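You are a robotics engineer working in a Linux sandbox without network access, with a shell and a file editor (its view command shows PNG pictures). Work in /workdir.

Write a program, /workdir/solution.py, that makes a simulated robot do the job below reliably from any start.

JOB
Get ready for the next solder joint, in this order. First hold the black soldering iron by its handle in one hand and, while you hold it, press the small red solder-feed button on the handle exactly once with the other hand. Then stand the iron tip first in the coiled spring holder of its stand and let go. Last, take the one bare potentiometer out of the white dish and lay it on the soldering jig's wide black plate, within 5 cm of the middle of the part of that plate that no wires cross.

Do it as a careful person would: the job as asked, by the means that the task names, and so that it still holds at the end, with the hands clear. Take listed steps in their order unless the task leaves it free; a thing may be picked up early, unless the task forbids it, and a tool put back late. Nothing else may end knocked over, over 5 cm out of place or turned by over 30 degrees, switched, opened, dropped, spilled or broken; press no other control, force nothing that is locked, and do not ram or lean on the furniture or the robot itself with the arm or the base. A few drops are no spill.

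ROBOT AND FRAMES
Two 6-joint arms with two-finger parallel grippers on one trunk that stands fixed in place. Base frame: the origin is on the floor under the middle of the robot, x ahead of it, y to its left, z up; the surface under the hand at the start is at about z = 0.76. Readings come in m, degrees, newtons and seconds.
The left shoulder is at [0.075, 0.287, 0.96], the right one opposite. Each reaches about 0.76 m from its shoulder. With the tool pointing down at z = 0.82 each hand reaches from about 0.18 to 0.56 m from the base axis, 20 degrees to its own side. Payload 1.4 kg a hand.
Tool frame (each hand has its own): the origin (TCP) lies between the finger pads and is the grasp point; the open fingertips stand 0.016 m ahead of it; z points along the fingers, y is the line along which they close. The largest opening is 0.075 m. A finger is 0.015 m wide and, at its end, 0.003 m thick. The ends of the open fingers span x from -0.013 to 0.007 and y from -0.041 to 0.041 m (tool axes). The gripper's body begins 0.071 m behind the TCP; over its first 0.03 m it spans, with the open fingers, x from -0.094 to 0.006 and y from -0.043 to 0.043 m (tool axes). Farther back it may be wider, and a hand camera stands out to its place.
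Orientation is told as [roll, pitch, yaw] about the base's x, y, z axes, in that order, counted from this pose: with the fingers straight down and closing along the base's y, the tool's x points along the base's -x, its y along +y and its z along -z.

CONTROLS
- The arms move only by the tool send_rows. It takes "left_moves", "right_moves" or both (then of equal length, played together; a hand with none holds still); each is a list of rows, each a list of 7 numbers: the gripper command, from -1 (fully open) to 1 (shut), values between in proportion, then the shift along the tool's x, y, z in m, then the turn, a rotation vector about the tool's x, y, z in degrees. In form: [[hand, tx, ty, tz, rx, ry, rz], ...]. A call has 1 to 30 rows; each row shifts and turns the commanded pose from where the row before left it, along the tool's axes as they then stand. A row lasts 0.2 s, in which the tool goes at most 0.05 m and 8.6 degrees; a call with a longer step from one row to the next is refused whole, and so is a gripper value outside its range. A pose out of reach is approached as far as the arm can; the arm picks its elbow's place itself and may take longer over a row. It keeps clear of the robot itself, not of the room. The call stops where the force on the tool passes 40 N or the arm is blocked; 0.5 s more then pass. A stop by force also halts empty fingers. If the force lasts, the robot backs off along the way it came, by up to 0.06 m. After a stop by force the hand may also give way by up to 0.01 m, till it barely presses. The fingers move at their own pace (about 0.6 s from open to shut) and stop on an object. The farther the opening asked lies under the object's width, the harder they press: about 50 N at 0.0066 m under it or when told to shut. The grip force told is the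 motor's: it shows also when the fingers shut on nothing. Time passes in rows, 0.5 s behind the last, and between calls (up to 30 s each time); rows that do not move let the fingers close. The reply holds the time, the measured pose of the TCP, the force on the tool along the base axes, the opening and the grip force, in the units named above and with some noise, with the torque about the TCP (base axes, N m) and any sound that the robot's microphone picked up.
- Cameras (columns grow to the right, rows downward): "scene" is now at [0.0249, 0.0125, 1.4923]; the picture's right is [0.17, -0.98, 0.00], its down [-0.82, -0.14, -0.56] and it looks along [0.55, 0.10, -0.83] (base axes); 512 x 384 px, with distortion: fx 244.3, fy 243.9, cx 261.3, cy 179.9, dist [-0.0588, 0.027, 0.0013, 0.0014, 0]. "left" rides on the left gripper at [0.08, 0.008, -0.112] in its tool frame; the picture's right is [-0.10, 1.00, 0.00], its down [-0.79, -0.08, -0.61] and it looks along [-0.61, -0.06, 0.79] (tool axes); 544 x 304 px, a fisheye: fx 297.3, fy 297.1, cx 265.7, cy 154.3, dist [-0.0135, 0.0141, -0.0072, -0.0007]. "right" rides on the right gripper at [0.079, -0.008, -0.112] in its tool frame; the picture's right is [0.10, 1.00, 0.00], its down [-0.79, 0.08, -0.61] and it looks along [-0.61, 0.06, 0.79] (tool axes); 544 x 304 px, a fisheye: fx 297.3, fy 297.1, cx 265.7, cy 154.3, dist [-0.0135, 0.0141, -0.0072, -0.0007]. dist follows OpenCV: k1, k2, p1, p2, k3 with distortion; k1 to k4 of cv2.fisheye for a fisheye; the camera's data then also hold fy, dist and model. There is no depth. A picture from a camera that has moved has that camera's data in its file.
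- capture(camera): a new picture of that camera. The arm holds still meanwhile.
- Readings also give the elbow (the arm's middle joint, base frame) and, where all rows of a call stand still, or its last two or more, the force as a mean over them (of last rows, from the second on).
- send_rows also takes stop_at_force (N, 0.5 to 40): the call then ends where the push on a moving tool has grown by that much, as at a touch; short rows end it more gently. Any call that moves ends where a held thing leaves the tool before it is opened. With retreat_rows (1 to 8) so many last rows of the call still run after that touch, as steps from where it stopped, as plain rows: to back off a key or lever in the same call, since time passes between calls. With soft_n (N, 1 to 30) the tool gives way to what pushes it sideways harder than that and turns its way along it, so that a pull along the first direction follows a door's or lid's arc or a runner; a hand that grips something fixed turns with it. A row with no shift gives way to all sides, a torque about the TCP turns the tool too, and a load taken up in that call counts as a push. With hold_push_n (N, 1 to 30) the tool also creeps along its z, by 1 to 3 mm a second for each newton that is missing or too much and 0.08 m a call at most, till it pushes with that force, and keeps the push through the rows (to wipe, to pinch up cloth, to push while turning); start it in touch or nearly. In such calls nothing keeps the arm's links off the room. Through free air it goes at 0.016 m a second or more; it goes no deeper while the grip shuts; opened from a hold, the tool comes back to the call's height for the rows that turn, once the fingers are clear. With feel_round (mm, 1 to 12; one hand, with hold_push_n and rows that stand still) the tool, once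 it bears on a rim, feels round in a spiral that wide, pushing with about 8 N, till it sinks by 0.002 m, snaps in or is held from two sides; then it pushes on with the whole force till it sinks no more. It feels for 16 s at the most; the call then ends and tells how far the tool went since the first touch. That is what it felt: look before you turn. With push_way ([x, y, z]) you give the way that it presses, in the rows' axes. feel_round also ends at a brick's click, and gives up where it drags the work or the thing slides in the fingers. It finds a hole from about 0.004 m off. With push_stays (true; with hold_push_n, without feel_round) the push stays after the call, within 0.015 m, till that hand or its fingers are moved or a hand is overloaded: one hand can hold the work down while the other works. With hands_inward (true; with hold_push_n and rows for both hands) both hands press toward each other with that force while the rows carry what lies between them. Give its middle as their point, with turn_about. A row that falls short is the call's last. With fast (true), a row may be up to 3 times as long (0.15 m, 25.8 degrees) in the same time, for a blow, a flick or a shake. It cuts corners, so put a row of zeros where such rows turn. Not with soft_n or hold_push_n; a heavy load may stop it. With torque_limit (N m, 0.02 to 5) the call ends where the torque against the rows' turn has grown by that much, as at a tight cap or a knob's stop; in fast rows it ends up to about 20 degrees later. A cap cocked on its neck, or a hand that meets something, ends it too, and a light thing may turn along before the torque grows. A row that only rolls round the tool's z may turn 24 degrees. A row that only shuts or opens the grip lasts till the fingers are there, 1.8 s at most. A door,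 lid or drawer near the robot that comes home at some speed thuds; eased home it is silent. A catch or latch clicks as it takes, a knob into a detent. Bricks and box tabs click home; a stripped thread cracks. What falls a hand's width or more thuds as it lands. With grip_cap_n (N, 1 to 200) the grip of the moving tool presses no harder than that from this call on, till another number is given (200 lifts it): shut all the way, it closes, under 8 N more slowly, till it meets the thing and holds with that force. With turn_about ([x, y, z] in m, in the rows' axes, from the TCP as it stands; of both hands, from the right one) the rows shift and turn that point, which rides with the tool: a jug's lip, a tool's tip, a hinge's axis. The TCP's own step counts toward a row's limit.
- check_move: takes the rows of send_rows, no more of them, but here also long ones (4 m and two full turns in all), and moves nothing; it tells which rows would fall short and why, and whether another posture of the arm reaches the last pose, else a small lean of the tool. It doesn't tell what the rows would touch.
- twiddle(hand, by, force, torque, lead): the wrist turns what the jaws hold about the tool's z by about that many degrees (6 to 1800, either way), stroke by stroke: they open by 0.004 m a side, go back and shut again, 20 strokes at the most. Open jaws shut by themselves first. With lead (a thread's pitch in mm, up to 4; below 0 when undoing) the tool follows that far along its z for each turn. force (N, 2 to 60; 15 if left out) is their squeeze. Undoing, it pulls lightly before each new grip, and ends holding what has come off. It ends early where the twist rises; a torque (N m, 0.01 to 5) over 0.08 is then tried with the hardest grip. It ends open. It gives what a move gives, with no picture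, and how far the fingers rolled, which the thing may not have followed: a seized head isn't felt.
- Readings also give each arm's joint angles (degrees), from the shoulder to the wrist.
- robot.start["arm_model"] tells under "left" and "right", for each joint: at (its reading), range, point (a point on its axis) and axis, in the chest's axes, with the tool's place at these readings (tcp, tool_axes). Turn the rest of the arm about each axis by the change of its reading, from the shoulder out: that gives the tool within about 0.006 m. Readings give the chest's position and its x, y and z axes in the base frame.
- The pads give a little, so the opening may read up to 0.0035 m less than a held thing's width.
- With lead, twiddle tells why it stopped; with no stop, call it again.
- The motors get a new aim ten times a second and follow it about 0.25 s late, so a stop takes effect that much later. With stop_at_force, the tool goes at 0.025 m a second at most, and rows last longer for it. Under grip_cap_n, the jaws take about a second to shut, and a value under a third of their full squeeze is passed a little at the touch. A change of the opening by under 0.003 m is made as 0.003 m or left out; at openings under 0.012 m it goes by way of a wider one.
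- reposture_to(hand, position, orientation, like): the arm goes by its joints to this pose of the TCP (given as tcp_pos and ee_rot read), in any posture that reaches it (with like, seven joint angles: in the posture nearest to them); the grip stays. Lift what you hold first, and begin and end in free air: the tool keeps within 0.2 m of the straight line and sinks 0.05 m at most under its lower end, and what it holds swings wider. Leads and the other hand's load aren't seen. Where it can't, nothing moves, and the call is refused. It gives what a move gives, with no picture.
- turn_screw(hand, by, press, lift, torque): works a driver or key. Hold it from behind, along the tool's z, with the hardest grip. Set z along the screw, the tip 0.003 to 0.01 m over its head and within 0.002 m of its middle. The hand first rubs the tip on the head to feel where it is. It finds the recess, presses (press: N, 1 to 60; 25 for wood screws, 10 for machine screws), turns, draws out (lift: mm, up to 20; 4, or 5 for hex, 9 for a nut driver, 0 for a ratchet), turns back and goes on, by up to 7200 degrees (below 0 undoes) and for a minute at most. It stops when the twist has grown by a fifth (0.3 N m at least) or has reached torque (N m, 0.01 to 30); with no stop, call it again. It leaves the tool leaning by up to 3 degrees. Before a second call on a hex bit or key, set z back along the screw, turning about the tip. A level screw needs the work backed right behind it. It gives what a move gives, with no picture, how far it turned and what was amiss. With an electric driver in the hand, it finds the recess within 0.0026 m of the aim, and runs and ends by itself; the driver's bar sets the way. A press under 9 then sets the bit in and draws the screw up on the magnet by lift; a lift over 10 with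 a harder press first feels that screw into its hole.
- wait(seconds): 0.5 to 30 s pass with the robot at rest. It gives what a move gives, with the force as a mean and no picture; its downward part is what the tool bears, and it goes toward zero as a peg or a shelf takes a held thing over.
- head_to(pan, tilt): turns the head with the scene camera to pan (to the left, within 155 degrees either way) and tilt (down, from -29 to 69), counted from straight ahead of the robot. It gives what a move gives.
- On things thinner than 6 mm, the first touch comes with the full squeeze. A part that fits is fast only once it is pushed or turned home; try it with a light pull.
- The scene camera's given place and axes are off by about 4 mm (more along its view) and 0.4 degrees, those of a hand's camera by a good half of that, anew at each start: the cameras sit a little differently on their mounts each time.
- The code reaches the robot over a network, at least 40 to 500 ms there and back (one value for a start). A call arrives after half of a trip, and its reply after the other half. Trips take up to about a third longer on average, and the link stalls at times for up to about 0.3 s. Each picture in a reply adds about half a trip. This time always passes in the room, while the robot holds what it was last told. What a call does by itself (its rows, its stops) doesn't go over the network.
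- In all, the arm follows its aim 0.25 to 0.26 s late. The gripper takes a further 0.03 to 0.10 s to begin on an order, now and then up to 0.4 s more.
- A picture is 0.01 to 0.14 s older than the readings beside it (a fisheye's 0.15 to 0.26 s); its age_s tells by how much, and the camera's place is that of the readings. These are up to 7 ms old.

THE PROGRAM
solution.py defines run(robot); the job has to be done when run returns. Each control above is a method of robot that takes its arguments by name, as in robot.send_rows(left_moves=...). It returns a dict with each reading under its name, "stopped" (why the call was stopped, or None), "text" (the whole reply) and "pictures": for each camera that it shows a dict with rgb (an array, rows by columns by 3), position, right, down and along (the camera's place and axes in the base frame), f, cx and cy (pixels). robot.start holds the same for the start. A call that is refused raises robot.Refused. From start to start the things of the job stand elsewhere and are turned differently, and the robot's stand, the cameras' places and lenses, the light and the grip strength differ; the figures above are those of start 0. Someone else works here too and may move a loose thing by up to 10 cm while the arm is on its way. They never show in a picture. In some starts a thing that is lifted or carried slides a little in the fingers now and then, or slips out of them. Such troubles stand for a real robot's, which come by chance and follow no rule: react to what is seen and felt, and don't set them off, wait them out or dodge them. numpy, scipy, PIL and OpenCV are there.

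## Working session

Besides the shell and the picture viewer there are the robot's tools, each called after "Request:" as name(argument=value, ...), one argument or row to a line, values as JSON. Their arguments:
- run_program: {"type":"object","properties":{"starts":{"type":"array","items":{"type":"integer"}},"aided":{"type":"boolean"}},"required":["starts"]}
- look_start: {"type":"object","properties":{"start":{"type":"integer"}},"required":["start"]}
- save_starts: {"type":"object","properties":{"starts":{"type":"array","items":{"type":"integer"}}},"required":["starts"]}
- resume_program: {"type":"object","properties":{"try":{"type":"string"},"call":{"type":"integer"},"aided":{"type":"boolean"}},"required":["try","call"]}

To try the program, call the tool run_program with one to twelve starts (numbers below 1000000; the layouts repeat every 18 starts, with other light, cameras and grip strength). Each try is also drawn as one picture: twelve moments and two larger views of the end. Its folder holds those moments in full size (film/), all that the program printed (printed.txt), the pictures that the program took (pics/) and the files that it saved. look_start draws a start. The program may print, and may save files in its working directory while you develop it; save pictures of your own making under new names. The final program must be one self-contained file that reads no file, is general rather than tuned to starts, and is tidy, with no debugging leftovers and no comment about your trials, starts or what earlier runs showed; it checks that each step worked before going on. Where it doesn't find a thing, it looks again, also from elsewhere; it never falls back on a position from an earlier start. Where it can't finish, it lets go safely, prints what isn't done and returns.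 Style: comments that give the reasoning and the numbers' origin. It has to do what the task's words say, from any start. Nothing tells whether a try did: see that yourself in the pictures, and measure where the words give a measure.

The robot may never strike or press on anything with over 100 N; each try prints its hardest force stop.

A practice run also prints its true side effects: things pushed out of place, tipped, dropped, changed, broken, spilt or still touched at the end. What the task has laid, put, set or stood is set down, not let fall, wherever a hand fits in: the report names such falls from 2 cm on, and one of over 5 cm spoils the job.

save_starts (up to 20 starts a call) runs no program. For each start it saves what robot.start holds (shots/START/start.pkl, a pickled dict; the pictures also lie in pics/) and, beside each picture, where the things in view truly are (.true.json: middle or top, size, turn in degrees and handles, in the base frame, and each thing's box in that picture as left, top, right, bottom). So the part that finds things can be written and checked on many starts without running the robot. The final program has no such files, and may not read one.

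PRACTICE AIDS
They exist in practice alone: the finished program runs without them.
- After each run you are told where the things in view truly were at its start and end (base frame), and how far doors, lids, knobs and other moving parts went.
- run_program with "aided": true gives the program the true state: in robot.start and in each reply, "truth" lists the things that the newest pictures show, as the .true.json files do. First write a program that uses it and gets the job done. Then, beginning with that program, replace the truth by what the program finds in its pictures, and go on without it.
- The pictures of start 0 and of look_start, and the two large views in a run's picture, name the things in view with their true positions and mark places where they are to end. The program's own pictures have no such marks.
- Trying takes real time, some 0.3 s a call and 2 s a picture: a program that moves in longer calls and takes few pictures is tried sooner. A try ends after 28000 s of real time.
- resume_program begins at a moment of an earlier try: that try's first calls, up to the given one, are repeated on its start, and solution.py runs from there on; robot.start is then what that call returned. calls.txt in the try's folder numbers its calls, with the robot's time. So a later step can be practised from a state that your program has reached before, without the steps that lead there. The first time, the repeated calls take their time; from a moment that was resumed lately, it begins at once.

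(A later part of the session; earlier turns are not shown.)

Request:
run_program(
  starts=[78,79,80,81,82,83,84,85,86,87,88,89],
)

```text
start 78: the program ran to its end; ended at 244 s after 169 calls; force stops 0; side effects: none; picture: runs/040_start78/film.png
truly, at the start (base frame, m): soldering iron middle [0.297, -0.317, 0.771], turned 70.0 degrees; solder feed button middle [0.3, -0.318, 0.782], slid to -0.0 (shut 0.0, open 0.002); spring holder top [0.514, -0.216, 0.777], turned -90.0 degrees; jig-held potentiometer middle [0.47, 0.186, 0.773], turned -90.0 degrees; black jig plate top [0.33, -0.005, 0.779], turned -95.0 degrees; lead plug middle [0.327, 0.056, 0.763], turned to -0.1 degrees (shut 0.0, open 100.0); lead wire middle [0.322, 0.1, 0.762], turned to -0.2 degrees (shut 0.0, open 100.0); jig-held potentiometer middle [0.295, -0.052, 0.772], turned -95.0 degrees; lead wire middle [0.32, 0.12, 0.762], turned to 0.0 degrees (shut 0.0, open 100.0); short paper sheet middle [0.337, -0.258, 0.76], its own corners [[0.261, -0.176, 0.76], [0.247, -0.316, 0.761], [0.411, -0.334, 0.76], [0.429, -0.206, 0.76]], 100% lying open; jig-held potentiometer middle [0.311, -0.053, 0.772], turned -95.0 degrees; lead wire middle [0.402, 0.029, 0.78], turned to -0.0 degrees (shut 0.0, open 100.0); jig-held potentiometer middle [0.326, -0.055, 0.772], turned -95.0 degrees; potentiometer shaft middle [0.294, -0.064, 0.77], turned to 150.0 degrees (shut 0.0, open 300.0); potentiometer shaft middle [0.31, -0.066, 0.77], turned to 150.0 degrees (shut 0.0, open 300.0); lead plug middle [0.407, 0.064, 0.777], turned to 0.0 degrees (shut 0.0, open 100.0)
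truly, at the end (base frame, m): soldering iron middle [0.53, -0.218, 0.886], turned 173.0 degrees; solder feed button middle [0.521, -0.21, 0.889], slid to -0.0 (shut 0.0, open 0.002); spring holder top [0.514, -0.216, 0.777], turned -90.0 degrees; jig-held potentiometer middle [0.343, 0.014, 0.787], turned -85.0 degrees; black jig plate top [0.33, -0.005, 0.779], turned -95.0 degrees; lead plug middle [0.291, 0.572, 0.766], turned to -0.0 degrees (shut 0.0, open 100.0); lead dish middle [0.355, 0.54, 0.773], turned -90.0 degrees; iron cable middle [0.483, -0.395, 0.848]; solder feed tube middle [0.489, -0.435, 0.806]; short paper sheet middle [0.337, -0.258, 0.76], its own corners [[0.261, -0.176, 0.76], [0.247, -0.316, 0.76], [0.411, -0.334, 0.76], [0.429, -0.206, 0.76]], 100% lying open; packing tape roll middle [0.463, -0.323, 0.797], turned -90.0 degrees; cream card sheet middle [0.404, 0.262, 0.76], its own corners [[0.264, 0.452, 0.76], [0.26, 0.082, 0.76], [0.543, 0.072, 0.761], [0.547, 0.442, 0.76]], 100% lying open; heat dial middle [0.52, -0.566, 0.795], turned to 162.0 degrees (shut 0.0, open 270.0); spare solder spool middle [0.52, -0.495, 0.775], turned -90.0 degrees; pen cap middle [0.407, -0.252, 0.763], turned 95.0 degrees; circuit board middle [0.467, -0.314, 0.761], turned -97.0 degrees
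truly, parts that move: solder feed button slides from 0 (shut) to 2 (open) mm: -0 at the start, -0 to 2 on the way, -0 at the end; lead plug turns from 0 (shut) to 100 (open) degrees: -0.1 at the start, -0.3 to -0.1 on the way, -0.3 at the end; lead wire turns from 0 (shut) to 100 (open) degrees: -0.2 at the start, -0.6 to -0.2 on the way, -0.6 at the end; lead wire turns from 0 (shut) to 100 (open) degrees: 0 at the start, 0 to 0 on the way, 0 at the end; lead wire turns from 0 (shut) to 100 (open) degrees: -0 at the start, -0 to -0 on the way, -0 at the end; potentiometer shaft turns from 0 (shut) to 300 (open) degrees: 150 at the start, 150 to 150 on the way, 150 at the end; potentiometer shaft turns from 0 (shut) to 300 (open) degrees: 150 at the start, 150 to 150 on the way, 150 at the end; lead plug turns from 0 (shut) to 100 (open) degrees: 0 at the start, 0 to 0 on the way, 0 at the end

start 79: the program ran to its end; ended at 227 s after 198 calls; force stops 0; side effects: none; picture: runs/040_start79/film.png
truly, at the start (base frame, m): soldering iron middle [0.418, -0.19, 0.771], turned 102.0 degrees; solder feed button middle [0.422, -0.188, 0.782], slid to -0.0 (shut 0.0, open 0.002); spring holder top [0.614, -0.116, 0.777], turned -90.0 degrees; jig-held potentiometer middle [0.57, 0.286, 0.773], turned -90.0 degrees; black jig plate top [0.43, 0.095, 0.779], turned -95.0 degrees; jig-held potentiometer middle [0.395, 0.048, 0.772], turned -95.0 degrees; jig-held potentiometer middle [0.411, 0.046, 0.772], turned -95.0 degrees; jig-held potentiometer middle [0.426, 0.045, 0.772], turned -95.0 degrees; lead plug middle [0.427, 0.156, 0.763], turned to -0.1 degrees (shut 0.0, open 100.0); jig-held potentiometer middle [0.442, 0.044, 0.772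], turned -95.0 degrees; jig-held potentiometer middle [0.457, 0.042, 0.772], turned -95.0 degrees; solder feed tube middle [0.456, -0.588, 0.763]; soldering jig middle [0.469, 0.046, 0.77], turned -95.0 degrees; iron cable middle [0.482, -0.552, 0.764]; jig-held potentiometer middle [0.473, 0.041, 0.772], turned -95.0 degrees; jig-held potentiometer middle [0.489, 0.04, 0.772], turned -95.0 degrees
truly, at the end (base frame, m): soldering iron middle [0.626, -0.112, 0.886], turned -154.0 degrees; solder feed button middle [0.615, -0.109, 0.888], slid to -0.0 (shut 0.0, open 0.002); spring holder top [0.612, -0.118, 0.777], turned -87.0 degrees; jig-held potentiometer middle [0.435, 0.11, 0.787], turned -83.0 degrees; black jig plate top [0.431, 0.095, 0.779], turned -95.0 degrees; red wire end middle [0.414, 0.26, 0.762], turned to -0.0 degrees (shut 0.0, open 40.0); yellow wire end middle [0.417, 0.26, 0.762], turned to 0.0 degrees (shut 0.0, open 40.0); lead dish middle [0.455, 0.64, 0.773], turned -90.0 degrees; wire lead middle [0.416, 0.255, 0.762], turned 95.0 degrees; cream card sheet middle [0.504, 0.362, 0.76], its own corners [[0.364, 0.552, 0.76], [0.36, 0.182, 0.76], [0.643, 0.172, 0.761], [0.647, 0.542, 0.76]], 100% lying open; wire lead middle [0.488, 0.278, 0.765], turned -71.0 degrees; lead wire middle [0.42, 0.22, 0.762], turned to 0.0 degrees (shut 0.0, open 100.0); wire lead middle [0.49, 0.275, 0.762], turned -73.0 degrees; red wire end middle [0.491, 0.274, 0.766], turned to -0.0 degrees (shut 0.0, open 40.0); yellow wire end middle [0.49, 0.273, 0.764], turned to -0.1 degrees (shut 0.0, open 40.0); wire lead middle [0.499, 0.271, 0.762], turned -65.0 degrees
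truly, parts that move: solder feed button slides from 0 (shut) to 2 (open) mm: -0 at the start, -0 to 1.4 on the way, -0 at the end; lead plug turns from 0 (shut) to 100 (open) degrees: -0.1 at the start, -0.5 to -0.1 on the way, -0.5 at the end; lead plug turns from 0 (shut) to 100 (open) degrees: -0 at the start, -0 to -0 on the way, -0 at the end; lead plug turns from 0 (shut) to 100 (open) degrees: 0 at the start, 0 to 0 on the way, 0 at the end; lead plug turns from 0 (shut) to 100 (open) degrees: -0 at the start, -0 to -0 on the way, -0 at the end; lead wire turns from 0 (shut) to 100 (open) degrees: 0 at the start, 0 to 0 on the way, 0 at the end; lead plug turns from 0 (shut) to 100 (open) degrees: -0 at the start, -0 to -0 on the way, -0 at the end; lead plug turns from 0 (shut) to 100 (open) degrees: -0 at the start, -0 to -0 on the way, -0 at the end
While pressing the iron's button and standing it in its coil: the right hand was stopped: stopped in row 4 (right hand): the held thing left the tool; the commanded pose is now the measured one.

start 80: the program ran to its end; ended at 253 s after 176 calls; force stops 0; side effects: none; picture: runs/040_start80/film.png
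truly, at the start (base frame, m): soldering iron middle [0.365, -0.299, 0.771], turned 96.0 degrees; solder feed button middle [0.369, -0.298, 0.782], slid to -0.0 (shut 0.0, open 0.002); spring holder top [0.564, -0.216, 0.777], turned -90.0 degrees; jig-held potentiometer middle [0.52, 0.186, 0.773], turned -90.0 degrees; black jig plate top [0.38, -0.005, 0.779], turned -95.0 degrees; short paper sheet middle [0.387, -0.258, 0.76], its own corners [[0.311, -0.176, 0.76], [0.297, -0.316, 0.76], [0.461, -0.334, 0.76], [0.479, -0.206, 0.76]], 100% lying open; jig-held potentiometer middle [0.345, -0.052, 0.772], turned -95.0 degrees; pen cap middle [0.457, -0.252, 0.763], turned 94.0 degrees; potentiometer shaft middle [0.344, -0.065, 0.77], turned to 150.0 degrees (shut 0.0, open 300.0); jig-held potentiometer middle [0.361, -0.054, 0.772], turned -95.0 degrees; lead plug middle [0.377, 0.056, 0.763], turned to -0.2 degrees (shut 0.0, open 100.0); potentiometer shaft middle [0.36, -0.066, 0.77], turned to 150.0 degrees (shut 0.0, open 300.0); jig-held potentiometer middle [0.376, -0.055, 0.772], turned -95.0 degrees; lower paper sheet middle [0.428, -0.145, 0.76], its own corners [[0.326, -0.038, 0.76], [0.305, -0.228, 0.761], [0.53, -0.254, 0.76], [0.55, -0.061, 0.76]], 100% lying open; jig-held potentiometer middle [0.392, -0.056, 0.772], turned -95.0 degrees; packing tape roll middle [0.513, -0.324, 0.797], turned -90.0 degrees
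truly, at the end (base frame, m): soldering iron middle [0.578, -0.213, 0.887], turned -173.0 degrees; solder feed button middle [0.566, -0.211, 0.889], slid to -0.0 (shut 0.0, open 0.002); spring holder top [0.564, -0.216, 0.777], turned -90.0 degrees; jig-held potentiometer middle [0.393, -0.027, 0.786], turned -116.0 degrees; black jig plate top [0.38, -0.005, 0.779], turned -95.0 degrees; lead dish middle [0.405, 0.54, 0.773], turned -90.0 degrees; iron cable middle [0.533, -0.385, 0.85]; solder feed tube middle [0.532, -0.442, 0.811]; short paper sheet middle [0.387, -0.258, 0.76], its own corners [[0.311, -0.176, 0.76], [0.297, -0.316, 0.76], [0.461, -0.334, 0.76], [0.479, -0.206, 0.76]], 100% lying open; packing tape roll middle [0.513, -0.324, 0.797], turned -90.0 degrees; kitchen scale middle [0.435, 0.725, 0.769], turned -90.0 degrees; pen cap middle [0.457, -0.252, 0.763], turned 94.0 degrees; cream card sheet middle [0.454, 0.262, 0.76], its own corners [[0.314, 0.452, 0.76], [0.31, 0.082, 0.76], [0.593, 0.072, 0.761], [0.597, 0.442, 0.76]], 100% lying open; heat dial middle [0.57, -0.566, 0.795], turned to 162.0 degrees (shut 0.0, open 270.0); spare solder spool middle [0.57, -0.495, 0.775], turned -90.0 degrees; circuit board middle [0.517, -0.314, 0.761], turned -97.0 degrees
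truly, parts that move: solder feed button slides from 0 (shut) to 2 (open) mm: -0 at the start, -0 to 2 on the way, -0 at the end; potentiometer shaft turns from 0 (shut) to 300 (open) degrees: 150 at the start, 150 to 150 on the way, 150 at the end; lead plug turns from 0 (shut) to 100 (open) degrees: -0.2 at the start, -0.2 to -0.2 on the way, -0.2 at the end; potentiometer shaft turns from 0 (shut) to 300 (open) degrees: 150 at the start, 150 to 150 on the way, 150 at the end; lead plug turns from 0 (shut) to 100 (open) degrees: -0 at the start, -0 to -0 on the way, -0 at the end; lead plug turns from 0 (shut) to 100 (open) degrees: -0 at the start, -0 to -0 on the way, -0 at the end; lead plug turns from 0 (shut) to 100 (open) degrees: -0 at the start, -0 to -0 on the way, -0 at the end; lead wire turns from 0 (shut) to 100 (open) degrees: 0 at the start, 0 to 0 on the way, 0 at the end

start 81: the program ran to its end; ended at 235 s after 190 calls; force stops 0; side effects: none; picture: runs/040_start81/film.png
truly, at the start (base frame, m): soldering iron middle [0.377, -0.256, 0.771], turned 86.0 degrees; solder feed button middle [0.381, -0.256, 0.782], slid to -0.0 (shut 0.0, open 0.002); spring holder top [0.564, -0.166, 0.777], turned -90.0 degrees; jig-held potentiometer middle [0.52, 0.236, 0.773], turned -90.0 degrees; black jig plate top [0.38, 0.045, 0.779], turned -95.0 degrees; lead plug middle [0.377, 0.106, 0.763], turned to -0.2 degrees (shut 0.0, open 100.0); jig-held potentiometer middle [0.345, -0.002, 0.772], turned -95.0 degrees; lead wire middle [0.37, 0.17, 0.762], turned to 0.0 degrees (shut 0.0, open 100.0); jig-held potentiometer middle [0.361, -0.004, 0.772], turned -95.0 degrees; potentiometer shaft middle [0.344, -0.015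, 0.77], turned to 150.0 degrees (shut 0.0, open 300.0); jig-held potentiometer middle [0.376, -0.005, 0.772], turned -95.0 degrees; lead wire middle [0.452, 0.079, 0.78], turned to -0.0 degrees (shut 0.0, open 100.0); potentiometer shaft middle [0.36, -0.016, 0.77], turned to 150.0 degrees (shut 0.0, open 300.0); wire lead middle [0.366, 0.205, 0.762], turned 95.0 degrees; jig-held potentiometer middle [0.392, -0.006, 0.772], turned -95.0 degrees; lead plug middle [0.457, 0.113, 0.777], turned to 0.0 degrees (shut 0.0, open 100.0)
truly, at the end (base frame, m): soldering iron middle [0.579, -0.165, 0.887], turned -180.0 degrees; solder feed button middle [0.568, -0.161, 0.889], slid to -0.0 (shut 0.0, open 0.002); spring holder top [0.564, -0.166, 0.777], turned -90.0 degrees; jig-held potentiometer middle [0.401, 0.046, 0.787], turned -95.0 degrees; black jig plate top [0.381, 0.045, 0.779], turned -95.0 degrees; lead dish middle [0.405, 0.59, 0.773], turned -90.0 degrees; solder feed tube middle [0.532, -0.41, 0.81]; iron cable middle [0.532, -0.337, 0.851]; cream card sheet middle [0.454, 0.312, 0.76], its own corners [[0.314, 0.502, 0.76], [0.31, 0.132, 0.76], [0.593, 0.122, 0.761], [0.597, 0.492, 0.76]], 100% lying open; red wire end middle [0.364, 0.21, 0.762], turned to -0.0 degrees (shut 0.0, open 40.0); yellow wire end middle [0.367, 0.21, 0.762], turned to 0.0 degrees (shut 0.0, open 40.0); short paper sheet middle [0.387, -0.208, 0.76], its own corners [[0.311, -0.126, 0.76], [0.297, -0.266, 0.76], [0.461, -0.284, 0.76], [0.479, -0.156, 0.76]], 100% lying open; heat dial middle [0.57, -0.516, 0.795], turned to 162.0 degrees (shut 0.0, open 270.0); wire lead middle [0.366, 0.205, 0.762], turned 95.0 degrees; wire lead middle [0.436, 0.227, 0.763], turned -71.0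 degrees; packing tape roll middle [0.513, -0.274, 0.797], turned -90.0 degrees
truly, parts that move: solder feed button slides from 0 (shut) to 2 (open) mm: -0 at the start, -0 to 1.9 on the way, -0 at the end; lead plug turns from 0 (shut) to 100 (open) degrees: -0.2 at the start, -0.4 to -0.2 on the way, -0.4 at the end; lead wire turns from 0 (shut) to 100 (open) degrees: 0 at the start, 0 to 0 on the way, 0 at the end; potentiometer shaft turns from 0 (shut) to 300 (open) degrees: 150 at the start, 150 to 150 on the way, 150 at the end; lead wire turns from 0 (shut) to 100 (open) degrees: -0 at the start, -0 to -0 on the way, -0 at the end; potentiometer shaft turns from 0 (shut) to 300 (open) degrees: 150 at the start, 150 to 150 on the way, 150 at the end; lead plug turns from 0 (shut) to 100 (open) degrees: 0 at the start, 0 to 0 on the way, 0 at the end; lead plug turns from 0 (shut) to 100 (open) degrees: -0 at the start, -0 to -0 on the way, -0 at the end

start 82: the program ran to its end; ended at 213 s after 174 calls; force stops 0; side effects: none; picture: runs/040_start82/film.png
truly, at the start (base frame, m): soldering iron middle [0.301, -0.248, 0.771], turned 76.0 degrees; solder feed button middle [0.305, -0.248, 0.782], slid to -0.0 (shut 0.0, open 0.002); spring holder top [0.514, -0.166, 0.777], turned -90.0 degrees; jig-held potentiometer middle [0.47, 0.236, 0.773], turned -90.0 degrees; black jig plate top [0.33, 0.045, 0.779], turned -95.0 degrees; jig-held potentiometer middle [0.295, -0.002, 0.772], turned -95.0 degrees; jig-held potentiometer middle [0.311, -0.004, 0.772], turned -95.0 degrees; potentiometer shaft middle [0.294, -0.014, 0.77], turned to 150.0 degrees (shut 0.0, open 300.0); potentiometer shaft middle [0.31,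 -0.016, 0.77], turned to 150.0 degrees (shut 0.0, open 300.0); jig-held potentiometer middle [0.326, -0.005, 0.772], turned -95.0 degrees; potentiometer shaft middle [0.325, -0.017, 0.77], turned to 150.0 degrees (shut 0.0, open 300.0); jig-held potentiometer middle [0.342, -0.006, 0.772], turned -95.0 degrees; jig-held potentiometer middle [0.357, -0.008, 0.772], turned -95.0 degrees; soldering jig middle [0.369, -0.004, 0.77], turned -95.0 degrees; jig-held potentiometer middle [0.373, -0.009, 0.772], turned -95.0 degrees; lead plug middle [0.327, 0.106, 0.763], turned to -0.1 degrees (shut 0.0, open 100.0)
truly, at the end (base frame, m): soldering iron middle [0.536, -0.178, 0.887], turned -168.0 degrees; solder feed button middle [0.526, -0.171, 0.889], slid to -0.0 (shut 0.0, open 0.002); spring holder top [0.519, -0.181, 0.778], turned -88.0 degrees; jig-held potentiometer middle [0.348, 0.035, 0.787], turned -86.0 degrees; black jig plate top [0.33, 0.045, 0.779], turned -95.0 degrees; lead dish middle [0.355, 0.59, 0.773], turned -90.0 degrees; iron cable middle [0.474, -0.348, 0.852]; solder feed tube middle [0.485, -0.402, 0.809]; cream card sheet middle [0.404, 0.312, 0.76], its own corners [[0.264, 0.502, 0.76], [0.26, 0.132, 0.76], [0.543, 0.122, 0.761], [0.547, 0.492, 0.76]], 100% lying open; heat dial middle [0.52, -0.516, 0.795], turned to 162.0 degrees (shut 0.0, open 270.0); packing tape roll middle [0.463, -0.274, 0.797], turned -90.0 degrees; spare solder spool middle [0.52, -0.445, 0.775], turned -90.0 degrees; feed dial middle [0.52, -0.565, 0.795], turned to 90.0 degrees (shut 0.0, open 270.0); station power switch middle [0.527, -0.616, 0.835], turned to -13.0 degrees (shut -13.0, open 13.0); short paper sheet middle [0.337, -0.208, 0.76], its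 own corners [[0.261, -0.126, 0.76], [0.247, -0.266, 0.76], [0.411, -0.284, 0.76], [0.429, -0.156, 0.76]], 100% lying open; red wire end middle [0.314, 0.21, 0.762], turned to -0.0 degrees (shut 0.0, open 40.0)
truly, parts that move: solder feed button slides from 0 (shut) to 2 (open) mm: -0 at the start, -0 to 2 on the way, -0 at the end; potentiometer shaft turns from 0 (shut) to 300 (open) degrees: 150 at the start, 150 to 150 on the way, 150 at the end; potentiometer shaft turns from 0 (shut) to 300 (open) degrees: 150 at the start, 150 to 150 on the way, 150 at the end; potentiometer shaft turns from 0 (shut) to 300 (open) degrees: 150 at the start, 150 to 150 on the way, 150 at the end; lead plug turns from 0 (shut) to 100 (open) degrees: -0.1 at the start, -0.3 to -0.1 on the way, -0.3 at the end; lead plug turns from 0 (shut) to 100 (open) degrees: -0 at the start, -0 to -0 on the way, -0 at the end; lead plug turns from 0 (shut) to 100 (open) degrees: -0 at the start, -0 to -0 on the way, -0 at the end; lead wire turns from 0 (shut) to 100 (open) degrees: -0 at the start, -0 to -0 on the way, -0 at the end

start 83: the program ran to its end; ended at 256 s after 192 calls; force stops 0; side effects: none; picture: runs/040_start83/film.png
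truly, at the start (base frame, m): soldering iron middle [0.29, -0.169, 0.771], turned 105.0 degrees; solder feed button middle [0.294, -0.168, 0.782], slid to -0.0 (shut 0.0, open 0.002); spring holder top [0.514, -0.066, 0.777], turned -90.0 degrees; jig-held potentiometer middle [0.47, 0.336, 0.773], turned -90.0 degrees; black jig plate top [0.33, 0.145, 0.779], turned -95.0 degrees; lead wire middle [0.402, 0.179, 0.78], turned to -0.0 degrees (shut 0.0, open 100.0); lead plug middle [0.407, 0.214, 0.777], turned to 0.0 degrees (shut 0.0, open 100.0); lead wire middle [0.425, 0.18, 0.78], turned to -0.0 degrees (shut 0.0, open 100.0); lead wire middle [0.404, 0.156, 0.78], turned to -0.0 degrees (shut 0.0, open 100.0); lead plug middle [0.427, 0.216, 0.778], turned to 0.0 degrees (shut 0.0, open 100.0); lead plug middle [0.444, 0.213, 0.782], turned to -0.0 degrees (shut 0.0, open 100.0); lead wire middle [0.436, 0.178, 0.781], turned to -0.2 degrees (shut 0.0, open 100.0); lead wire middle [0.422, 0.156, 0.78], turned to 0.0 degrees (shut 0.0, open 100.0); lead wire middle [0.448, 0.18, 0.78], turned to -0.0 degrees (shut 0.0, open 100.0); lead wire middle [0.434, 0.154, 0.78], turned to 0.0 degrees (shut 0.0, open 100.0); lead plug middle [0.448, 0.216, 0.775], turned to 0.0 degrees (shut 0.0, open 100.0)
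truly, at the end (base frame, m): soldering iron middle [0.53, -0.066, 0.886], turned 178.0 degrees; solder feed button middle [0.519, -0.061, 0.889], slid to -0.0 (shut 0.0, open 0.002); spring holder top [0.514, -0.066, 0.777], turned -90.0 degrees; jig-held potentiometer middle [0.346, 0.147, 0.787], turned -102.0 degrees; black jig plate top [0.331, 0.146, 0.779], turned -95.0 degrees; red wire end middle [0.314, 0.31, 0.762], turned to -0.0 degrees (shut 0.0, open 40.0); yellow wire end middle [0.317, 0.31, 0.762], turned to -0.0 degrees (shut 0.0, open 40.0); cream card sheet middle [0.404, 0.412, 0.76], its own corners [[0.264, 0.602, 0.76], [0.26, 0.232, 0.76], [0.543, 0.222, 0.761], [0.547, 0.592, 0.76]], 100% lying open; wire lead middle [0.316, 0.305, 0.762], turned 95.0 degrees; wire lead middle [0.388, 0.328, 0.765], turned -71.0 degrees; wire lead middle [0.39, 0.325, 0.762], turned -73.0 degrees; red wire end middle [0.391, 0.324, 0.766], turned to -0.0 degrees (shut 0.0, open 40.0); lead plug middle [0.291, 0.672, 0.766], turned to -0.0 degrees (shut 0.0, open 100.0); yellow wire end middle [0.39, 0.323, 0.764], turned to -0.1 degrees (shut 0.0, open 40.0); wire lead middle [0.399, 0.321, 0.762], turned -65.0 degrees; lead wire middle [0.32, 0.27, 0.762], turned to -0.0 degrees (shut 0.0, open 100.0)
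truly, parts that move: solder feed button slides from 0 (shut) to 2 (open) mm: -0 at the start, -0 to 1.7 on the way, -0 at the end; lead wire turns from 0 (shut) to 100 (open) degrees: -0 at the start, -0 to -0 on the way, -0 at the end; lead plug turns from 0 (shut) to 100 (open) degrees: 0 at the start, 0 to 0 on the way, 0 at the end; lead wire turns from 0 (shut) to 100 (open) degrees: -0 at the start, -0 to -0 on the way, -0 at the end; lead wire turns from 0 (shut) to 100 (open) degrees: -0 at the start, -0 to -0 on the way, -0 at the end; lead plug turns from 0 (shut) to 100 (open) degrees: 0 at the start, 0 to 0 on the way, 0 at the end; lead plug turns from 0 (shut) to 100 (open) degrees: -0 at the start, -0 to -0 on the way, -0 at the end; lead wire turns from 0 (shut) to 100 (open) degrees: -0.2 at the start, -0.2 to -0.2 on the way, -0.2 at the end

start 84: the program ran to its end; ended at 371 s after 266 calls; force stops 0; side effects: tape roll was pushed out of place; tip sponge was pushed out of place; picture: runs/040_start84/film.png
truly, at the start (base frame, m): soldering iron middle [0.267, -0.197, 0.771], turned 87.0 degrees; solder feed button middle [0.271, -0.197, 0.782], slid to -0.0 (shut 0.0, open 0.002); spring holder top [0.514, -0.116, 0.777], turned -90.0 degrees; jig-held potentiometer middle [0.47, 0.286, 0.773], turned -90.0 degrees; black jig plate top [0.33, 0.095, 0.779], turned -95.0 degrees; jig-held potentiometer middle [0.311, 0.046, 0.772], turned -95.0 degrees; jig-held potentiometer middle [0.326, 0.045, 0.772], turned -95.0 degrees; jig-held potentiometer middle [0.295, 0.048, 0.772], turned -95.0 degrees; jig-held potentiometer middle [0.342, 0.044, 0.772], turned -95.0 degrees; soldering jig middle [0.369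, 0.046, 0.77], turned -95.0 degrees; jig-held potentiometer middle [0.357, 0.042, 0.772], turned -95.0 degrees; potentiometer shaft middle [0.31, 0.034, 0.77], turned to 150.0 degrees (shut 0.0, open 300.0); potentiometer shaft middle [0.325, 0.033, 0.77], turned to 150.0 degrees (shut 0.0, open 300.0); lead wire middle [0.405, 0.072, 0.78], turned to -0.7 degrees (shut 0.0, open 100.0); lead wire middle [0.402, 0.129, 0.78], turned to -0.0 degrees (shut 0.0, open 100.0); potentiometer shaft middle [0.294, 0.036, 0.77], turned to 150.0 degrees (shut 0.0, open 300.0)
truly, at the end (base frame, m): soldering iron middle [0.528, -0.118, 0.886], turned -168.0 degrees; solder feed button middle [0.519, -0.11, 0.888], slid to -0.0 (shut 0.0, open 0.002); spring holder top [0.512, -0.12, 0.777], turned -78.0 degrees; jig-held potentiometer middle [0.328, 0.101, 0.787], turned -75.0 degrees; black jig plate top [0.33, 0.095, 0.779], turned -95.0 degrees; cream card sheet middle [0.404, 0.362, 0.76], its own corners [[0.264, 0.552, 0.76], [0.26, 0.182, 0.76], [0.543, 0.172, 0.761], [0.547, 0.542, 0.76]], 100% lying open; lead dish middle [0.355, 0.64, 0.773], turned -90.0 degrees; packing tape roll middle [0.398, -0.294, 0.797], turned -62.0 degrees; red wire end middle [0.314, 0.26, 0.762], turned to -0.0 degrees (shut 0.0, open 40.0); yellow wire end middle [0.317, 0.26, 0.762], turned to 0.0 degrees (shut 0.0, open 40.0); iron cable middle [0.459, -0.299, 0.848]; wire lead middle [0.388, 0.278, 0.765], turned -71.0 degrees; wire lead middle [0.316, 0.255, 0.762], turned 95.0 degrees; wire lead middle [0.39, 0.275, 0.762], turned -73.0 degrees; red wire end middle [0.391, 0.274, 0.766], turned to -0.0 degrees (shut 0.0, open 40.0); yellow wire end middle [0.39, 0.273, 0.764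], turned to -0.0 degrees (shut 0.0, open 40.0)
truly, parts that move: solder feed button slides from 0 (shut) to 2 (open) mm: -0 at the start, -0 to 2 on the way, -0 at the end; potentiometer shaft turns from 0 (shut) to 300 (open) degrees: 150 at the start, 150 to 150 on the way, 150 at the end; potentiometer shaft turns from 0 (shut) to 300 (open) degrees: 150 at the start, 150 to 150 on the way, 150 at the end; lead wire turns from 0 (shut) to 100 (open) degrees: -0.7 at the start, -0.7 to -0.7 on the way, -0.7 at the end; lead wire turns from 0 (shut) to 100 (open) degrees: -0 at the start, -0 to -0 on the way, -0 at the end; potentiometer shaft turns from 0 (shut) to 300 (open) degrees: 150 at the start, 150 to 150 on the way, 150 at the end; lead plug turns from 0 (shut) to 100 (open) degrees: 0 at the start, 0 to 0 on the way, 0 at the end; lead plug turns from 0 (shut) to 100 (open) degrees: -0 at the start, -0 to -0 on the way, -0 at the end
While pressing the iron's button and standing it in its coil: the iron is not in the hand.
While pressing the iron's button and standing it in its coil: the right hand was stopped: stopped in row 1 (right hand): the arm was blocked; the commanded pose is now the measured one.
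While pressing the iron's button and standing it in its coil: the iron isn't seen over the coil.
Not done: one press of the feed button. Of 3 clicks heard, 3 came under the left hand.

start 85: the program ran to its end; ended at 220 s after 184 calls; force stops 0; side effects: none; picture: runs/040_start85/film.png
truly, at the start (base frame, m): soldering iron middle [0.228, -0.249, 0.771], turned 96.0 degrees; solder feed button middle [0.232, -0.248, 0.782], slid to -0.0 (shut 0.0, open 0.002); spring holder top [0.464, -0.166, 0.777], turned -90.0 degrees; jig-held potentiometer middle [0.42, 0.236, 0.773], turned -90.0 degrees; black jig plate top [0.28, 0.045, 0.779], turned -95.0 degrees; jig-held potentiometer middle [0.261, -0.004, 0.772], turned -95.0 degrees; jig-held potentiometer middle [0.245, -0.002, 0.772], turned -95.0 degrees; jig-held potentiometer middle [0.276, -0.005, 0.772], turned -95.0 degrees; jig-held potentiometer middle [0.292, -0.006, 0.772], turned -95.0 degrees; potentiometer shaft middle [0.26, -0.016, 0.77], turned to 150.0 degrees (shut 0.0, open 300.0); potentiometer shaft middle [0.244, -0.014, 0.77], turned to 150.0 degrees (shut 0.0, open 300.0); potentiometer shaft middle [0.275, -0.017, 0.77], turned to 150.0 degrees (shut 0.0, open 300.0); jig-held potentiometer middle [0.308, -0.008, 0.772], turned -95.0 degrees; potentiometer shaft middle [0.291, -0.019, 0.77], turned to 150.0 degrees (shut 0.0, open 300.0); soldering jig middle [0.319, -0.004, 0.77], turned -95.0 degrees; lead wire middle [0.355, 0.022, 0.78], turned to -0.7 degrees (shut 0.0, open 100.0)
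truly, at the end (base frame, m): soldering iron middle [0.48, -0.166, 0.886], turned 177.0 degrees; solder feed button middle [0.469, -0.161, 0.889], slid to -0.0 (shut 0.0, open 0.002); spring holder top [0.464, -0.166, 0.777], turned -90.0 degrees; jig-held potentiometer middle [0.284, 0.017, 0.787], turned -83.0 degrees; black jig plate top [0.281, 0.045, 0.779], turned -95.0 degrees; lead dish middle [0.305, 0.59, 0.773], turned -90.0 degrees; lead plug middle [0.241, 0.622, 0.766], turned to -0.0 degrees (shut 0.0, open 100.0); iron cable middle [0.434, -0.342, 0.853]; solder feed tube middle [0.436, -0.397, 0.807]; heat dial middle [0.47, -0.516, 0.795], turned to 162.0 degrees (shut 0.0, open 270.0); spare solder spool middle [0.47, -0.445, 0.775], turned -90.0 degrees; feed dial middle [0.47, -0.565, 0.795], turned to 90.0 degrees (shut 0.0, open 270.0); station power switch middle [0.477, -0.616, 0.835], turned to -13.0 degrees (shut -13.0, open 13.0); cream card sheet middle [0.354, 0.312, 0.76], its own corners [[0.214, 0.502, 0.76], [0.21, 0.132, 0.76], [0.493, 0.122, 0.761], [0.497, 0.492, 0.76]], 100% lying open; packing tape roll middle [0.413, -0.274, 0.797], turned -90.0 degrees; feeder spool middle [0.565, -0.56, 0.903], turned to 0.0 degrees (shut 0.0, open 360.0)
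truly, parts that move: solder feed button slides from 0 (shut) to 2 (open) mm: -0 at the start, -0 to 2 on the way, -0 at the end; potentiometer shaft turns from 0 (shut) to 300 (open) degrees: 150 at the start, 150 to 150 on the way, 150 at the end; potentiometer shaft turns from 0 (shut) to 300 (open) degrees: 150 at the start, 150 to 150 on the way, 150 at the end; potentiometer shaft turns from 0 (shut) to 300 (open) degrees: 150 at the start, 150 to 150 on the way, 150 at the end; potentiometer shaft turns from 0 (shut) to 300 (open) degrees: 150 at the start, 150 to 150 on the way, 150 at the end; lead wire turns from 0 (shut) to 100 (open) degrees: -0.7 at the start, -0.8 to 0 on the way, -0.8 at the end; lead wire turns from 0 (shut) to 100 (open) degrees: 0 at the start, 0 to 0 on the way, 0 at the end; lead wire turns from 0 (shut) to 100 (open) degrees: -0 at the start, -0 to -0 on the way, -0 at the end

start 86: the program ran to its end; ended at 298 s after 188 calls; force stops 0; side effects: none; picture: runs/040_start86/film.png
truly, at the start (base frame, m): soldering iron middle [0.4, -0.199, 0.771], turned 109.0 degrees; solder feed button middle [0.403, -0.197, 0.782], slid to -0.0 (shut 0.0, open 0.002); spring holder top [0.614, -0.116, 0.777], turned -90.0 degrees; jig-held potentiometer middle [0.57, 0.286, 0.773], turned -90.0 degrees; black jig plate top [0.43, 0.095, 0.779], turned -95.0 degrees; jig-held potentiometer middle [0.395, 0.048, 0.772], turned -95.0 degrees; jig-held potentiometer middle [0.411, 0.046, 0.772], turned -95.0 degrees; lead plug middle [0.427, 0.156, 0.763], turned to -0.1 degrees (shut 0.0, open 100.0); jig-held potentiometer middle [0.426, 0.045, 0.772], turned -95.0 degrees; jig-held potentiometer middle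 [0.442, 0.044, 0.772], turned -95.0 degrees; jig-held potentiometer middle [0.457, 0.042, 0.772], turned -95.0 degrees; soldering jig middle [0.469, 0.046, 0.77], turned -95.0 degrees; jig-held potentiometer middle [0.473, 0.041, 0.772], turned -95.0 degrees; lead wire middle [0.505, 0.072, 0.78], turned to -0.7 degrees (shut 0.0, open 100.0); lead plug middle [0.507, 0.164, 0.777], turned to 0.0 degrees (shut 0.0, open 100.0); jig-held potentiometer middle [0.489, 0.04, 0.772], turned -95.0 degrees
truly, at the end (base frame, m): soldering iron middle [0.628, -0.108, 0.886], turned -152.0 degrees; solder feed button middle [0.616, -0.108, 0.889], slid to -0.0 (shut 0.0, open 0.002); spring holder top [0.614, -0.116, 0.777], turned -90.0 degrees; jig-held potentiometer middle [0.438, 0.087, 0.787], turned -89.0 degrees; black jig plate top [0.43, 0.095, 0.779], turned -95.0 degrees; lead dish middle [0.455, 0.64, 0.773], turned -90.0 degrees; red wire end middle [0.415, 0.26, 0.762], turned to -0.0 degrees (shut 0.0, open 40.0); yellow wire end middle [0.417, 0.26, 0.762], turned to 0.0 degrees (shut 0.0, open 40.0); cream card sheet middle [0.504, 0.362, 0.76], its own corners [[0.364, 0.552, 0.76], [0.36, 0.182, 0.76], [0.643, 0.172, 0.761], [0.647, 0.542, 0.76]], 100% lying open; wire lead middle [0.416, 0.255, 0.762], turned 95.0 degrees; wire lead middle [0.488, 0.278, 0.765], turned -71.0 degrees; lead wire middle [0.42, 0.22, 0.762], turned to 0.0 degrees (shut 0.0, open 100.0); wire lead middle [0.49, 0.275, 0.762], turned -73.0 degrees; red wire end middle [0.491, 0.274, 0.766], turned to -0.0 degrees (shut 0.0, open 40.0); yellow wire end middle [0.49, 0.273, 0.764], turned to -0.0 degrees (shut 0.0, open 40.0); wire lead middle [0.499, 0.271, 0.762], turned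 -65.0 degrees
truly, parts that move: solder feed button slides from 0 (shut) to 2 (open) mm: -0 at the start, -0 to 2 on the way, -0 at the end; lead plug turns from 0 (shut) to 100 (open) degrees: -0.1 at the start, -0.1 to -0.1 on the way, -0.1 at the end; lead wire turns from 0 (shut) to 100 (open) degrees: -0.7 at the start, -0.7 to 0 on the way, 0 at the end; lead plug turns from 0 (shut) to 100 (open) degrees: 0 at the start, 0 to 0 on the way, 0 at the end; lead plug turns from 0 (shut) to 100 (open) degrees: -0 at the start, -0 to -0 on the way, -0 at the end; lead plug turns from 0 (shut) to 100 (open) degrees: -0 at the start, -0 to -0 on the way, -0 at the end; lead wire turns from 0 (shut) to 100 (open) degrees: 0 at the start, 0 to 0 on the way, 0 at the end; lead plug turns from 0 (shut) to 100 (open) degrees: -0 at the start, -0 to -0 on the way, -0 at the end

start 87: the program ran to its end; ended at 241 s after 209 calls; force stops 0; side effects: none; picture: runs/040_start87/film.png
truly, at the start (base frame, m): soldering iron middle [0.369, -0.223, 0.771], turned 99.0 degrees; solder feed button middle [0.373, -0.222, 0.782], slid to -0.0 (shut 0.0, open 0.002); spring holder top [0.564, -0.116, 0.777], turned -90.0 degrees; jig-held potentiometer middle [0.52, 0.286, 0.773], turned -90.0 degrees; black jig plate top [0.38, 0.095, 0.779], turned -95.0 degrees; jig-held potentiometer middle [0.345, 0.048, 0.772], turned -95.0 degrees; jig-held potentiometer middle [0.361, 0.046, 0.772], turned -95.0 degrees; jig-held potentiometer middle [0.376, 0.045, 0.772], turned -95.0 degrees; jig-held potentiometer middle [0.392, 0.044, 0.772], turned -95.0 degrees; jig-held potentiometer middle [0.407, 0.042, 0.772], turned -95.0 degrees; lead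 plug middle [0.377, 0.156, 0.763], turned to -0.1 degrees (shut 0.0, open 100.0); soldering jig middle [0.419, 0.046, 0.77], turned -95.0 degrees; jig-held potentiometer middle [0.423, 0.041, 0.772], turned -95.0 degrees; short paper sheet middle [0.387, -0.158, 0.76], its own corners [[0.311, -0.076, 0.76], [0.297, -0.216, 0.76], [0.461, -0.234, 0.76], [0.479, -0.106, 0.76]], 100% lying open; jig-held potentiometer middle [0.439, 0.04, 0.772], turned -95.0 degrees; lead wire middle [0.455, 0.072, 0.78], turned to -0.7 degrees (shut 0.0, open 100.0)
truly, at the end (base frame, m): soldering iron middle [0.579, -0.114, 0.887], turned -178.0 degrees; solder feed button middle [0.567, -0.111, 0.889], slid to -0.0 (shut 0.0, open 0.002); spring holder top [0.564, -0.116, 0.777], turned -90.0 degrees; jig-held potentiometer middle [0.402, 0.076, 0.787], turned -111.0 degrees; black jig plate top [0.38, 0.095, 0.779], turned -95.0 degrees; lead dish middle [0.405, 0.64, 0.773], turned -90.0 degrees; cream card sheet middle [0.454, 0.362, 0.76], its own corners [[0.314, 0.552, 0.76], [0.31, 0.182, 0.76], [0.593, 0.172, 0.761], [0.597, 0.542, 0.76]], 100% lying open; red wire end middle [0.364, 0.26, 0.762], turned to -0.0 degrees (shut 0.0, open 40.0); yellow wire end middle [0.367, 0.26, 0.762], turned to 0.0 degrees (shut 0.0, open 40.0); wire lead middle [0.366, 0.255, 0.762], turned 95.0 degrees; solder feed tube middle [0.532, -0.351, 0.808]; wire lead middle [0.44, 0.275, 0.762], turned -73.0 degrees; wire lead middle [0.449, 0.271, 0.762], turned -65.0 degrees; lead wire middle [0.37, 0.22, 0.762], turned to 0.0 degrees (shut 0.0, open 100.0); yellow wire end middle [0.441, 0.269, 0.761], turned to 0.0 degrees (shut 0.0, open 40.0); station power switch middle [0.577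, -0.566, 0.835], turned to -13.0 degrees (shut -13.0, open 13.0)
truly, parts that move: solder feed button slides from 0 (shut) to 2 (open) mm: -0 at the start, -0 to 2 on the way, -0 at the end; lead plug turns from 0 (shut) to 100 (open) degrees: -0.1 at the start, -0.2 to -0 on the way, -0.2 at the end; lead wire turns from 0 (shut) to 100 (open) degrees: -0.7 at the start, -0.7 to 0 on the way, 0 at the end; lead plug turns from 0 (shut) to 100 (open) degrees: -0 at the start, -0 to -0 on the way, -0 at the end; lead plug turns from 0 (shut) to 100 (open) degrees: -0 at the start, -0 to -0 on the way, -0 at the end; lead wire turns from 0 (shut) to 100 (open) degrees: 0 at the start, 0 to 0 on the way, 0 at the end; lead plug turns from 0 (shut) to 100 (open) degrees: -0 at the start, -0 to -0 on the way, -0 at the end; lead wire turns from 0 (shut) to 100 (open) degrees: -0 at the start, -0 to -0 on the way, -0 at the end

start 88: the program ran to its end; ended at 202 s after 180 calls; force stops 0; side effects: none; picture: runs/040_start88/film.png
truly, at the start (base frame, m): soldering iron middle [0.398, -0.2, 0.771], turned 111.0 degrees; solder feed button middle [0.402, -0.198, 0.782], slid to -0.0 (shut 0.0, open 0.002); spring holder top [0.614, -0.116, 0.777], turned -90.0 degrees; jig-held potentiometer middle [0.57, 0.286, 0.773], turned -90.0 degrees; black jig plate top [0.43, 0.095, 0.779], turned -95.0 degrees; jig-held potentiometer middle [0.395, 0.048, 0.772], turned -95.0 degrees; potentiometer shaft middle [0.394, 0.036, 0.77], turned to 150.0 degrees (shut 0.0, open 300.0); jig-held potentiometer middle [0.411, 0.046, 0.772], turned -95.0 degrees; jig-held potentiometer middle [0.426, 0.045, 0.772], turned -95.0 degrees; lead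 plug middle [0.427, 0.156, 0.763], turned to -0.1 degrees (shut 0.0, open 100.0); short paper sheet middle [0.437, -0.158, 0.76], its own corners [[0.361, -0.076, 0.76], [0.347, -0.216, 0.761], [0.511, -0.234, 0.76], [0.529, -0.106, 0.76]], 100% lying open; jig-held potentiometer middle [0.442, 0.044, 0.772], turned -95.0 degrees; jig-held potentiometer middle [0.457, 0.042, 0.772], turned -95.0 degrees; soldering jig middle [0.469, 0.046, 0.77], turned -95.0 degrees; jig-held potentiometer middle [0.473, 0.041, 0.772], turned -95.0 degrees; lead wire middle [0.502, 0.129, 0.78], turned to -0.0 degrees (shut 0.0, open 100.0)
truly, at the end (base frame, m): soldering iron middle [0.629, -0.117, 0.887], turned -172.0 degrees; solder feed button middle [0.618, -0.115, 0.889], slid to -0.0 (shut 0.0, open 0.002); spring holder top [0.614, -0.12, 0.777], turned -90.0 degrees; jig-held potentiometer middle [0.455, 0.098, 0.787], turned -89.0 degrees; black jig plate top [0.43, 0.095, 0.779], turned -95.0 degrees; lead dish middle [0.455, 0.64, 0.773], turned -90.0 degrees; red wire end middle [0.414, 0.26, 0.762], turned to -0.0 degrees (shut 0.0, open 40.0); yellow wire end middle [0.417, 0.26, 0.762], turned to 0.0 degrees (shut 0.0, open 40.0); cream card sheet middle [0.504, 0.362, 0.76], its own corners [[0.364, 0.552, 0.76], [0.36, 0.182, 0.76], [0.643, 0.172, 0.761], [0.647, 0.542, 0.76]], 100% lying open; wire lead middle [0.416, 0.255, 0.762], turned 95.0 degrees; wire lead middle [0.488, 0.278, 0.765], turned -71.0 degrees; lead wire middle [0.42, 0.22, 0.762], turned to 0.0 degrees (shut 0.0, open 100.0); wire lead middle [0.49, 0.275, 0.762], turned -73.0 degrees; red wire end middle [0.491, 0.274, 0.766], turned to -0.0 degrees (shut 0.0, open 40.0); yellow wire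 end middle [0.49, 0.273, 0.764], turned to -0.0 degrees (shut 0.0, open 40.0); wire lead middle [0.499, 0.271, 0.762], turned -65.0 degrees
truly, parts that move: solder feed button slides from 0 (shut) to 2 (open) mm: -0 at the start, -0 to 2 on the way, -0 at the end; potentiometer shaft turns from 0 (shut) to 300 (open) degrees: 150 at the start, 150 to 150 on the way, 150 at the end; lead plug turns from 0 (shut) to 100 (open) degrees: -0.1 at the start, -0.3 to -0 on the way, -0.3 at the end; lead wire turns from 0 (shut) to 100 (open) degrees: -0 at the start, -0 to -0 on the way, 0 at the end; lead plug turns from 0 (shut) to 100 (open) degrees: -0 at the start, -0 to -0 on the way, -0 at the end; lead plug turns from 0 (shut) to 100 (open) degrees: -0 at the start, -0 to -0 on the way, -0 at the end; lead wire turns from 0 (shut) to 100 (open) degrees: 0 at the start, 0 to 0 on the way, 0 at the end; lead plug turns from 0 (shut) to 100 (open) degrees: -0 at the start, -0 to -0 on the way, -0 at the end

start 89: the program ran to its end; ended at 248 s after 192 calls; force stops 0; side effects: none; picture: runs/040_start89/film.png
truly, at the start (base frame, m): soldering iron middle [0.306, -0.283, 0.771], turned 62.0 degrees; solder feed button middle [0.31, -0.284, 0.782], slid to -0.0 (shut 0.0, open 0.002); spring holder top [0.514, -0.216, 0.777], turned -90.0 degrees; jig-held potentiometer middle [0.47, 0.186, 0.773], turned -90.0 degrees; black jig plate top [0.33, -0.005, 0.779], turned -95.0 degrees; lead plug middle [0.327, 0.056, 0.763], turned to -0.1 degrees (shut 0.0, open 100.0); jig-held potentiometer middle [0.295, -0.052, 0.772], turned -95.0 degrees; jig-held potentiometer middle [0.311, -0.054, 0.772], turned -95.0 degrees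; potentiometer shaft middle [0.294, -0.064, 0.77], turned to 150.0 degrees (shut 0.0, open 300.0); jig-held potentiometer middle [0.326, -0.055, 0.772], turned -95.0 degrees; potentiometer shaft middle [0.31, -0.066, 0.77], turned to 150.0 degrees (shut 0.0, open 300.0); jig-held potentiometer middle [0.342, -0.056, 0.772], turned -95.0 degrees; potentiometer shaft middle [0.325, -0.067, 0.77], turned to 150.0 degrees (shut 0.0, open 300.0); short paper sheet middle [0.337, -0.258, 0.76], its own corners [[0.261, -0.176, 0.76], [0.247, -0.316, 0.761], [0.411, -0.334, 0.76], [0.429, -0.206, 0.76]], 100% lying open; soldering jig middle [0.369, -0.054, 0.77], turned -95.0 degrees; jig-held potentiometer middle [0.357, -0.058, 0.772], turned -95.0 degrees
truly, at the end (base frame, m): soldering iron middle [0.53, -0.215, 0.886], turned -173.0 degrees; solder feed button middle [0.519, -0.21, 0.889], slid to -0.0 (shut 0.0, open 0.002); spring holder top [0.514, -0.216, 0.777], turned -90.0 degrees; jig-held potentiometer middle [0.34, -0.018, 0.787], turned -91.0 degrees; black jig plate top [0.33, -0.005, 0.779], turned -95.0 degrees; lead dish middle [0.355, 0.54, 0.773], turned -90.0 degrees; iron cable middle [0.478, -0.401, 0.851]; kitchen scale tare button middle [0.299, 0.67, 0.779], slid to -0.0 (shut 0.0, open 0.002); solder feed tube middle [0.479, -0.441, 0.809]; packing tape roll middle [0.463, -0.324, 0.797], turned -90.0 degrees; short paper sheet middle [0.337, -0.258, 0.761], its own corners [[0.26, -0.176, 0.76], [0.248, -0.317, 0.76], [0.412, -0.334, 0.76], [0.429, -0.205, 0.76]], 100% lying open; heat dial middle [0.52, -0.566, 0.795], turned to 162.0 degrees (shut 0.0, open 270.0); spare solder spool middle [0.52, -0.495, 0.775], turned -90.0 degrees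; cream card sheet middle [0.404, 0.262, 0.76], its own corners [[0.264, 0.452, 0.76], [0.26, 0.082, 0.76], [0.543, 0.072, 0.761], [0.547, 0.442, 0.76]], 100% lying open; kitchen scale middle [0.385, 0.725, 0.769], turned -90.0 degrees; circuit board middle [0.467, -0.314, 0.761], turned -97.0 degrees
truly, parts that move: solder feed button slides from 0 (shut) to 2 (open) mm: -0 at the start, -0 to 2 on the way, -0 at the end; lead plug turns from 0 (shut) to 100 (open) degrees: -0.1 at the start, -0.3 to -0 on the way, -0.3 at the end; potentiometer shaft turns from 0 (shut) to 300 (open) degrees: 150 at the start, 150 to 150 on the way, 150 at the end; potentiometer shaft turns from 0 (shut) to 300 (open) degrees: 150 at the start, 150 to 150 on the way, 150 at the end; potentiometer shaft turns from 0 (shut) to 300 (open) degrees: 150 at the start, 150 to 150 on the way, 150 at the end; lead plug turns from 0 (shut) to 100 (open) degrees: -0 at the start, -0 to -0 on the way, -0 at the end; lead plug turns from 0 (shut) to 100 (open) degrees: -0 at the start, -0 to -0 on the way, -0 at the end; lead wire turns from 0 (shut) to 100 (open) degrees: 0 at the start, 0 to 0 on the way, 0 at the end
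```

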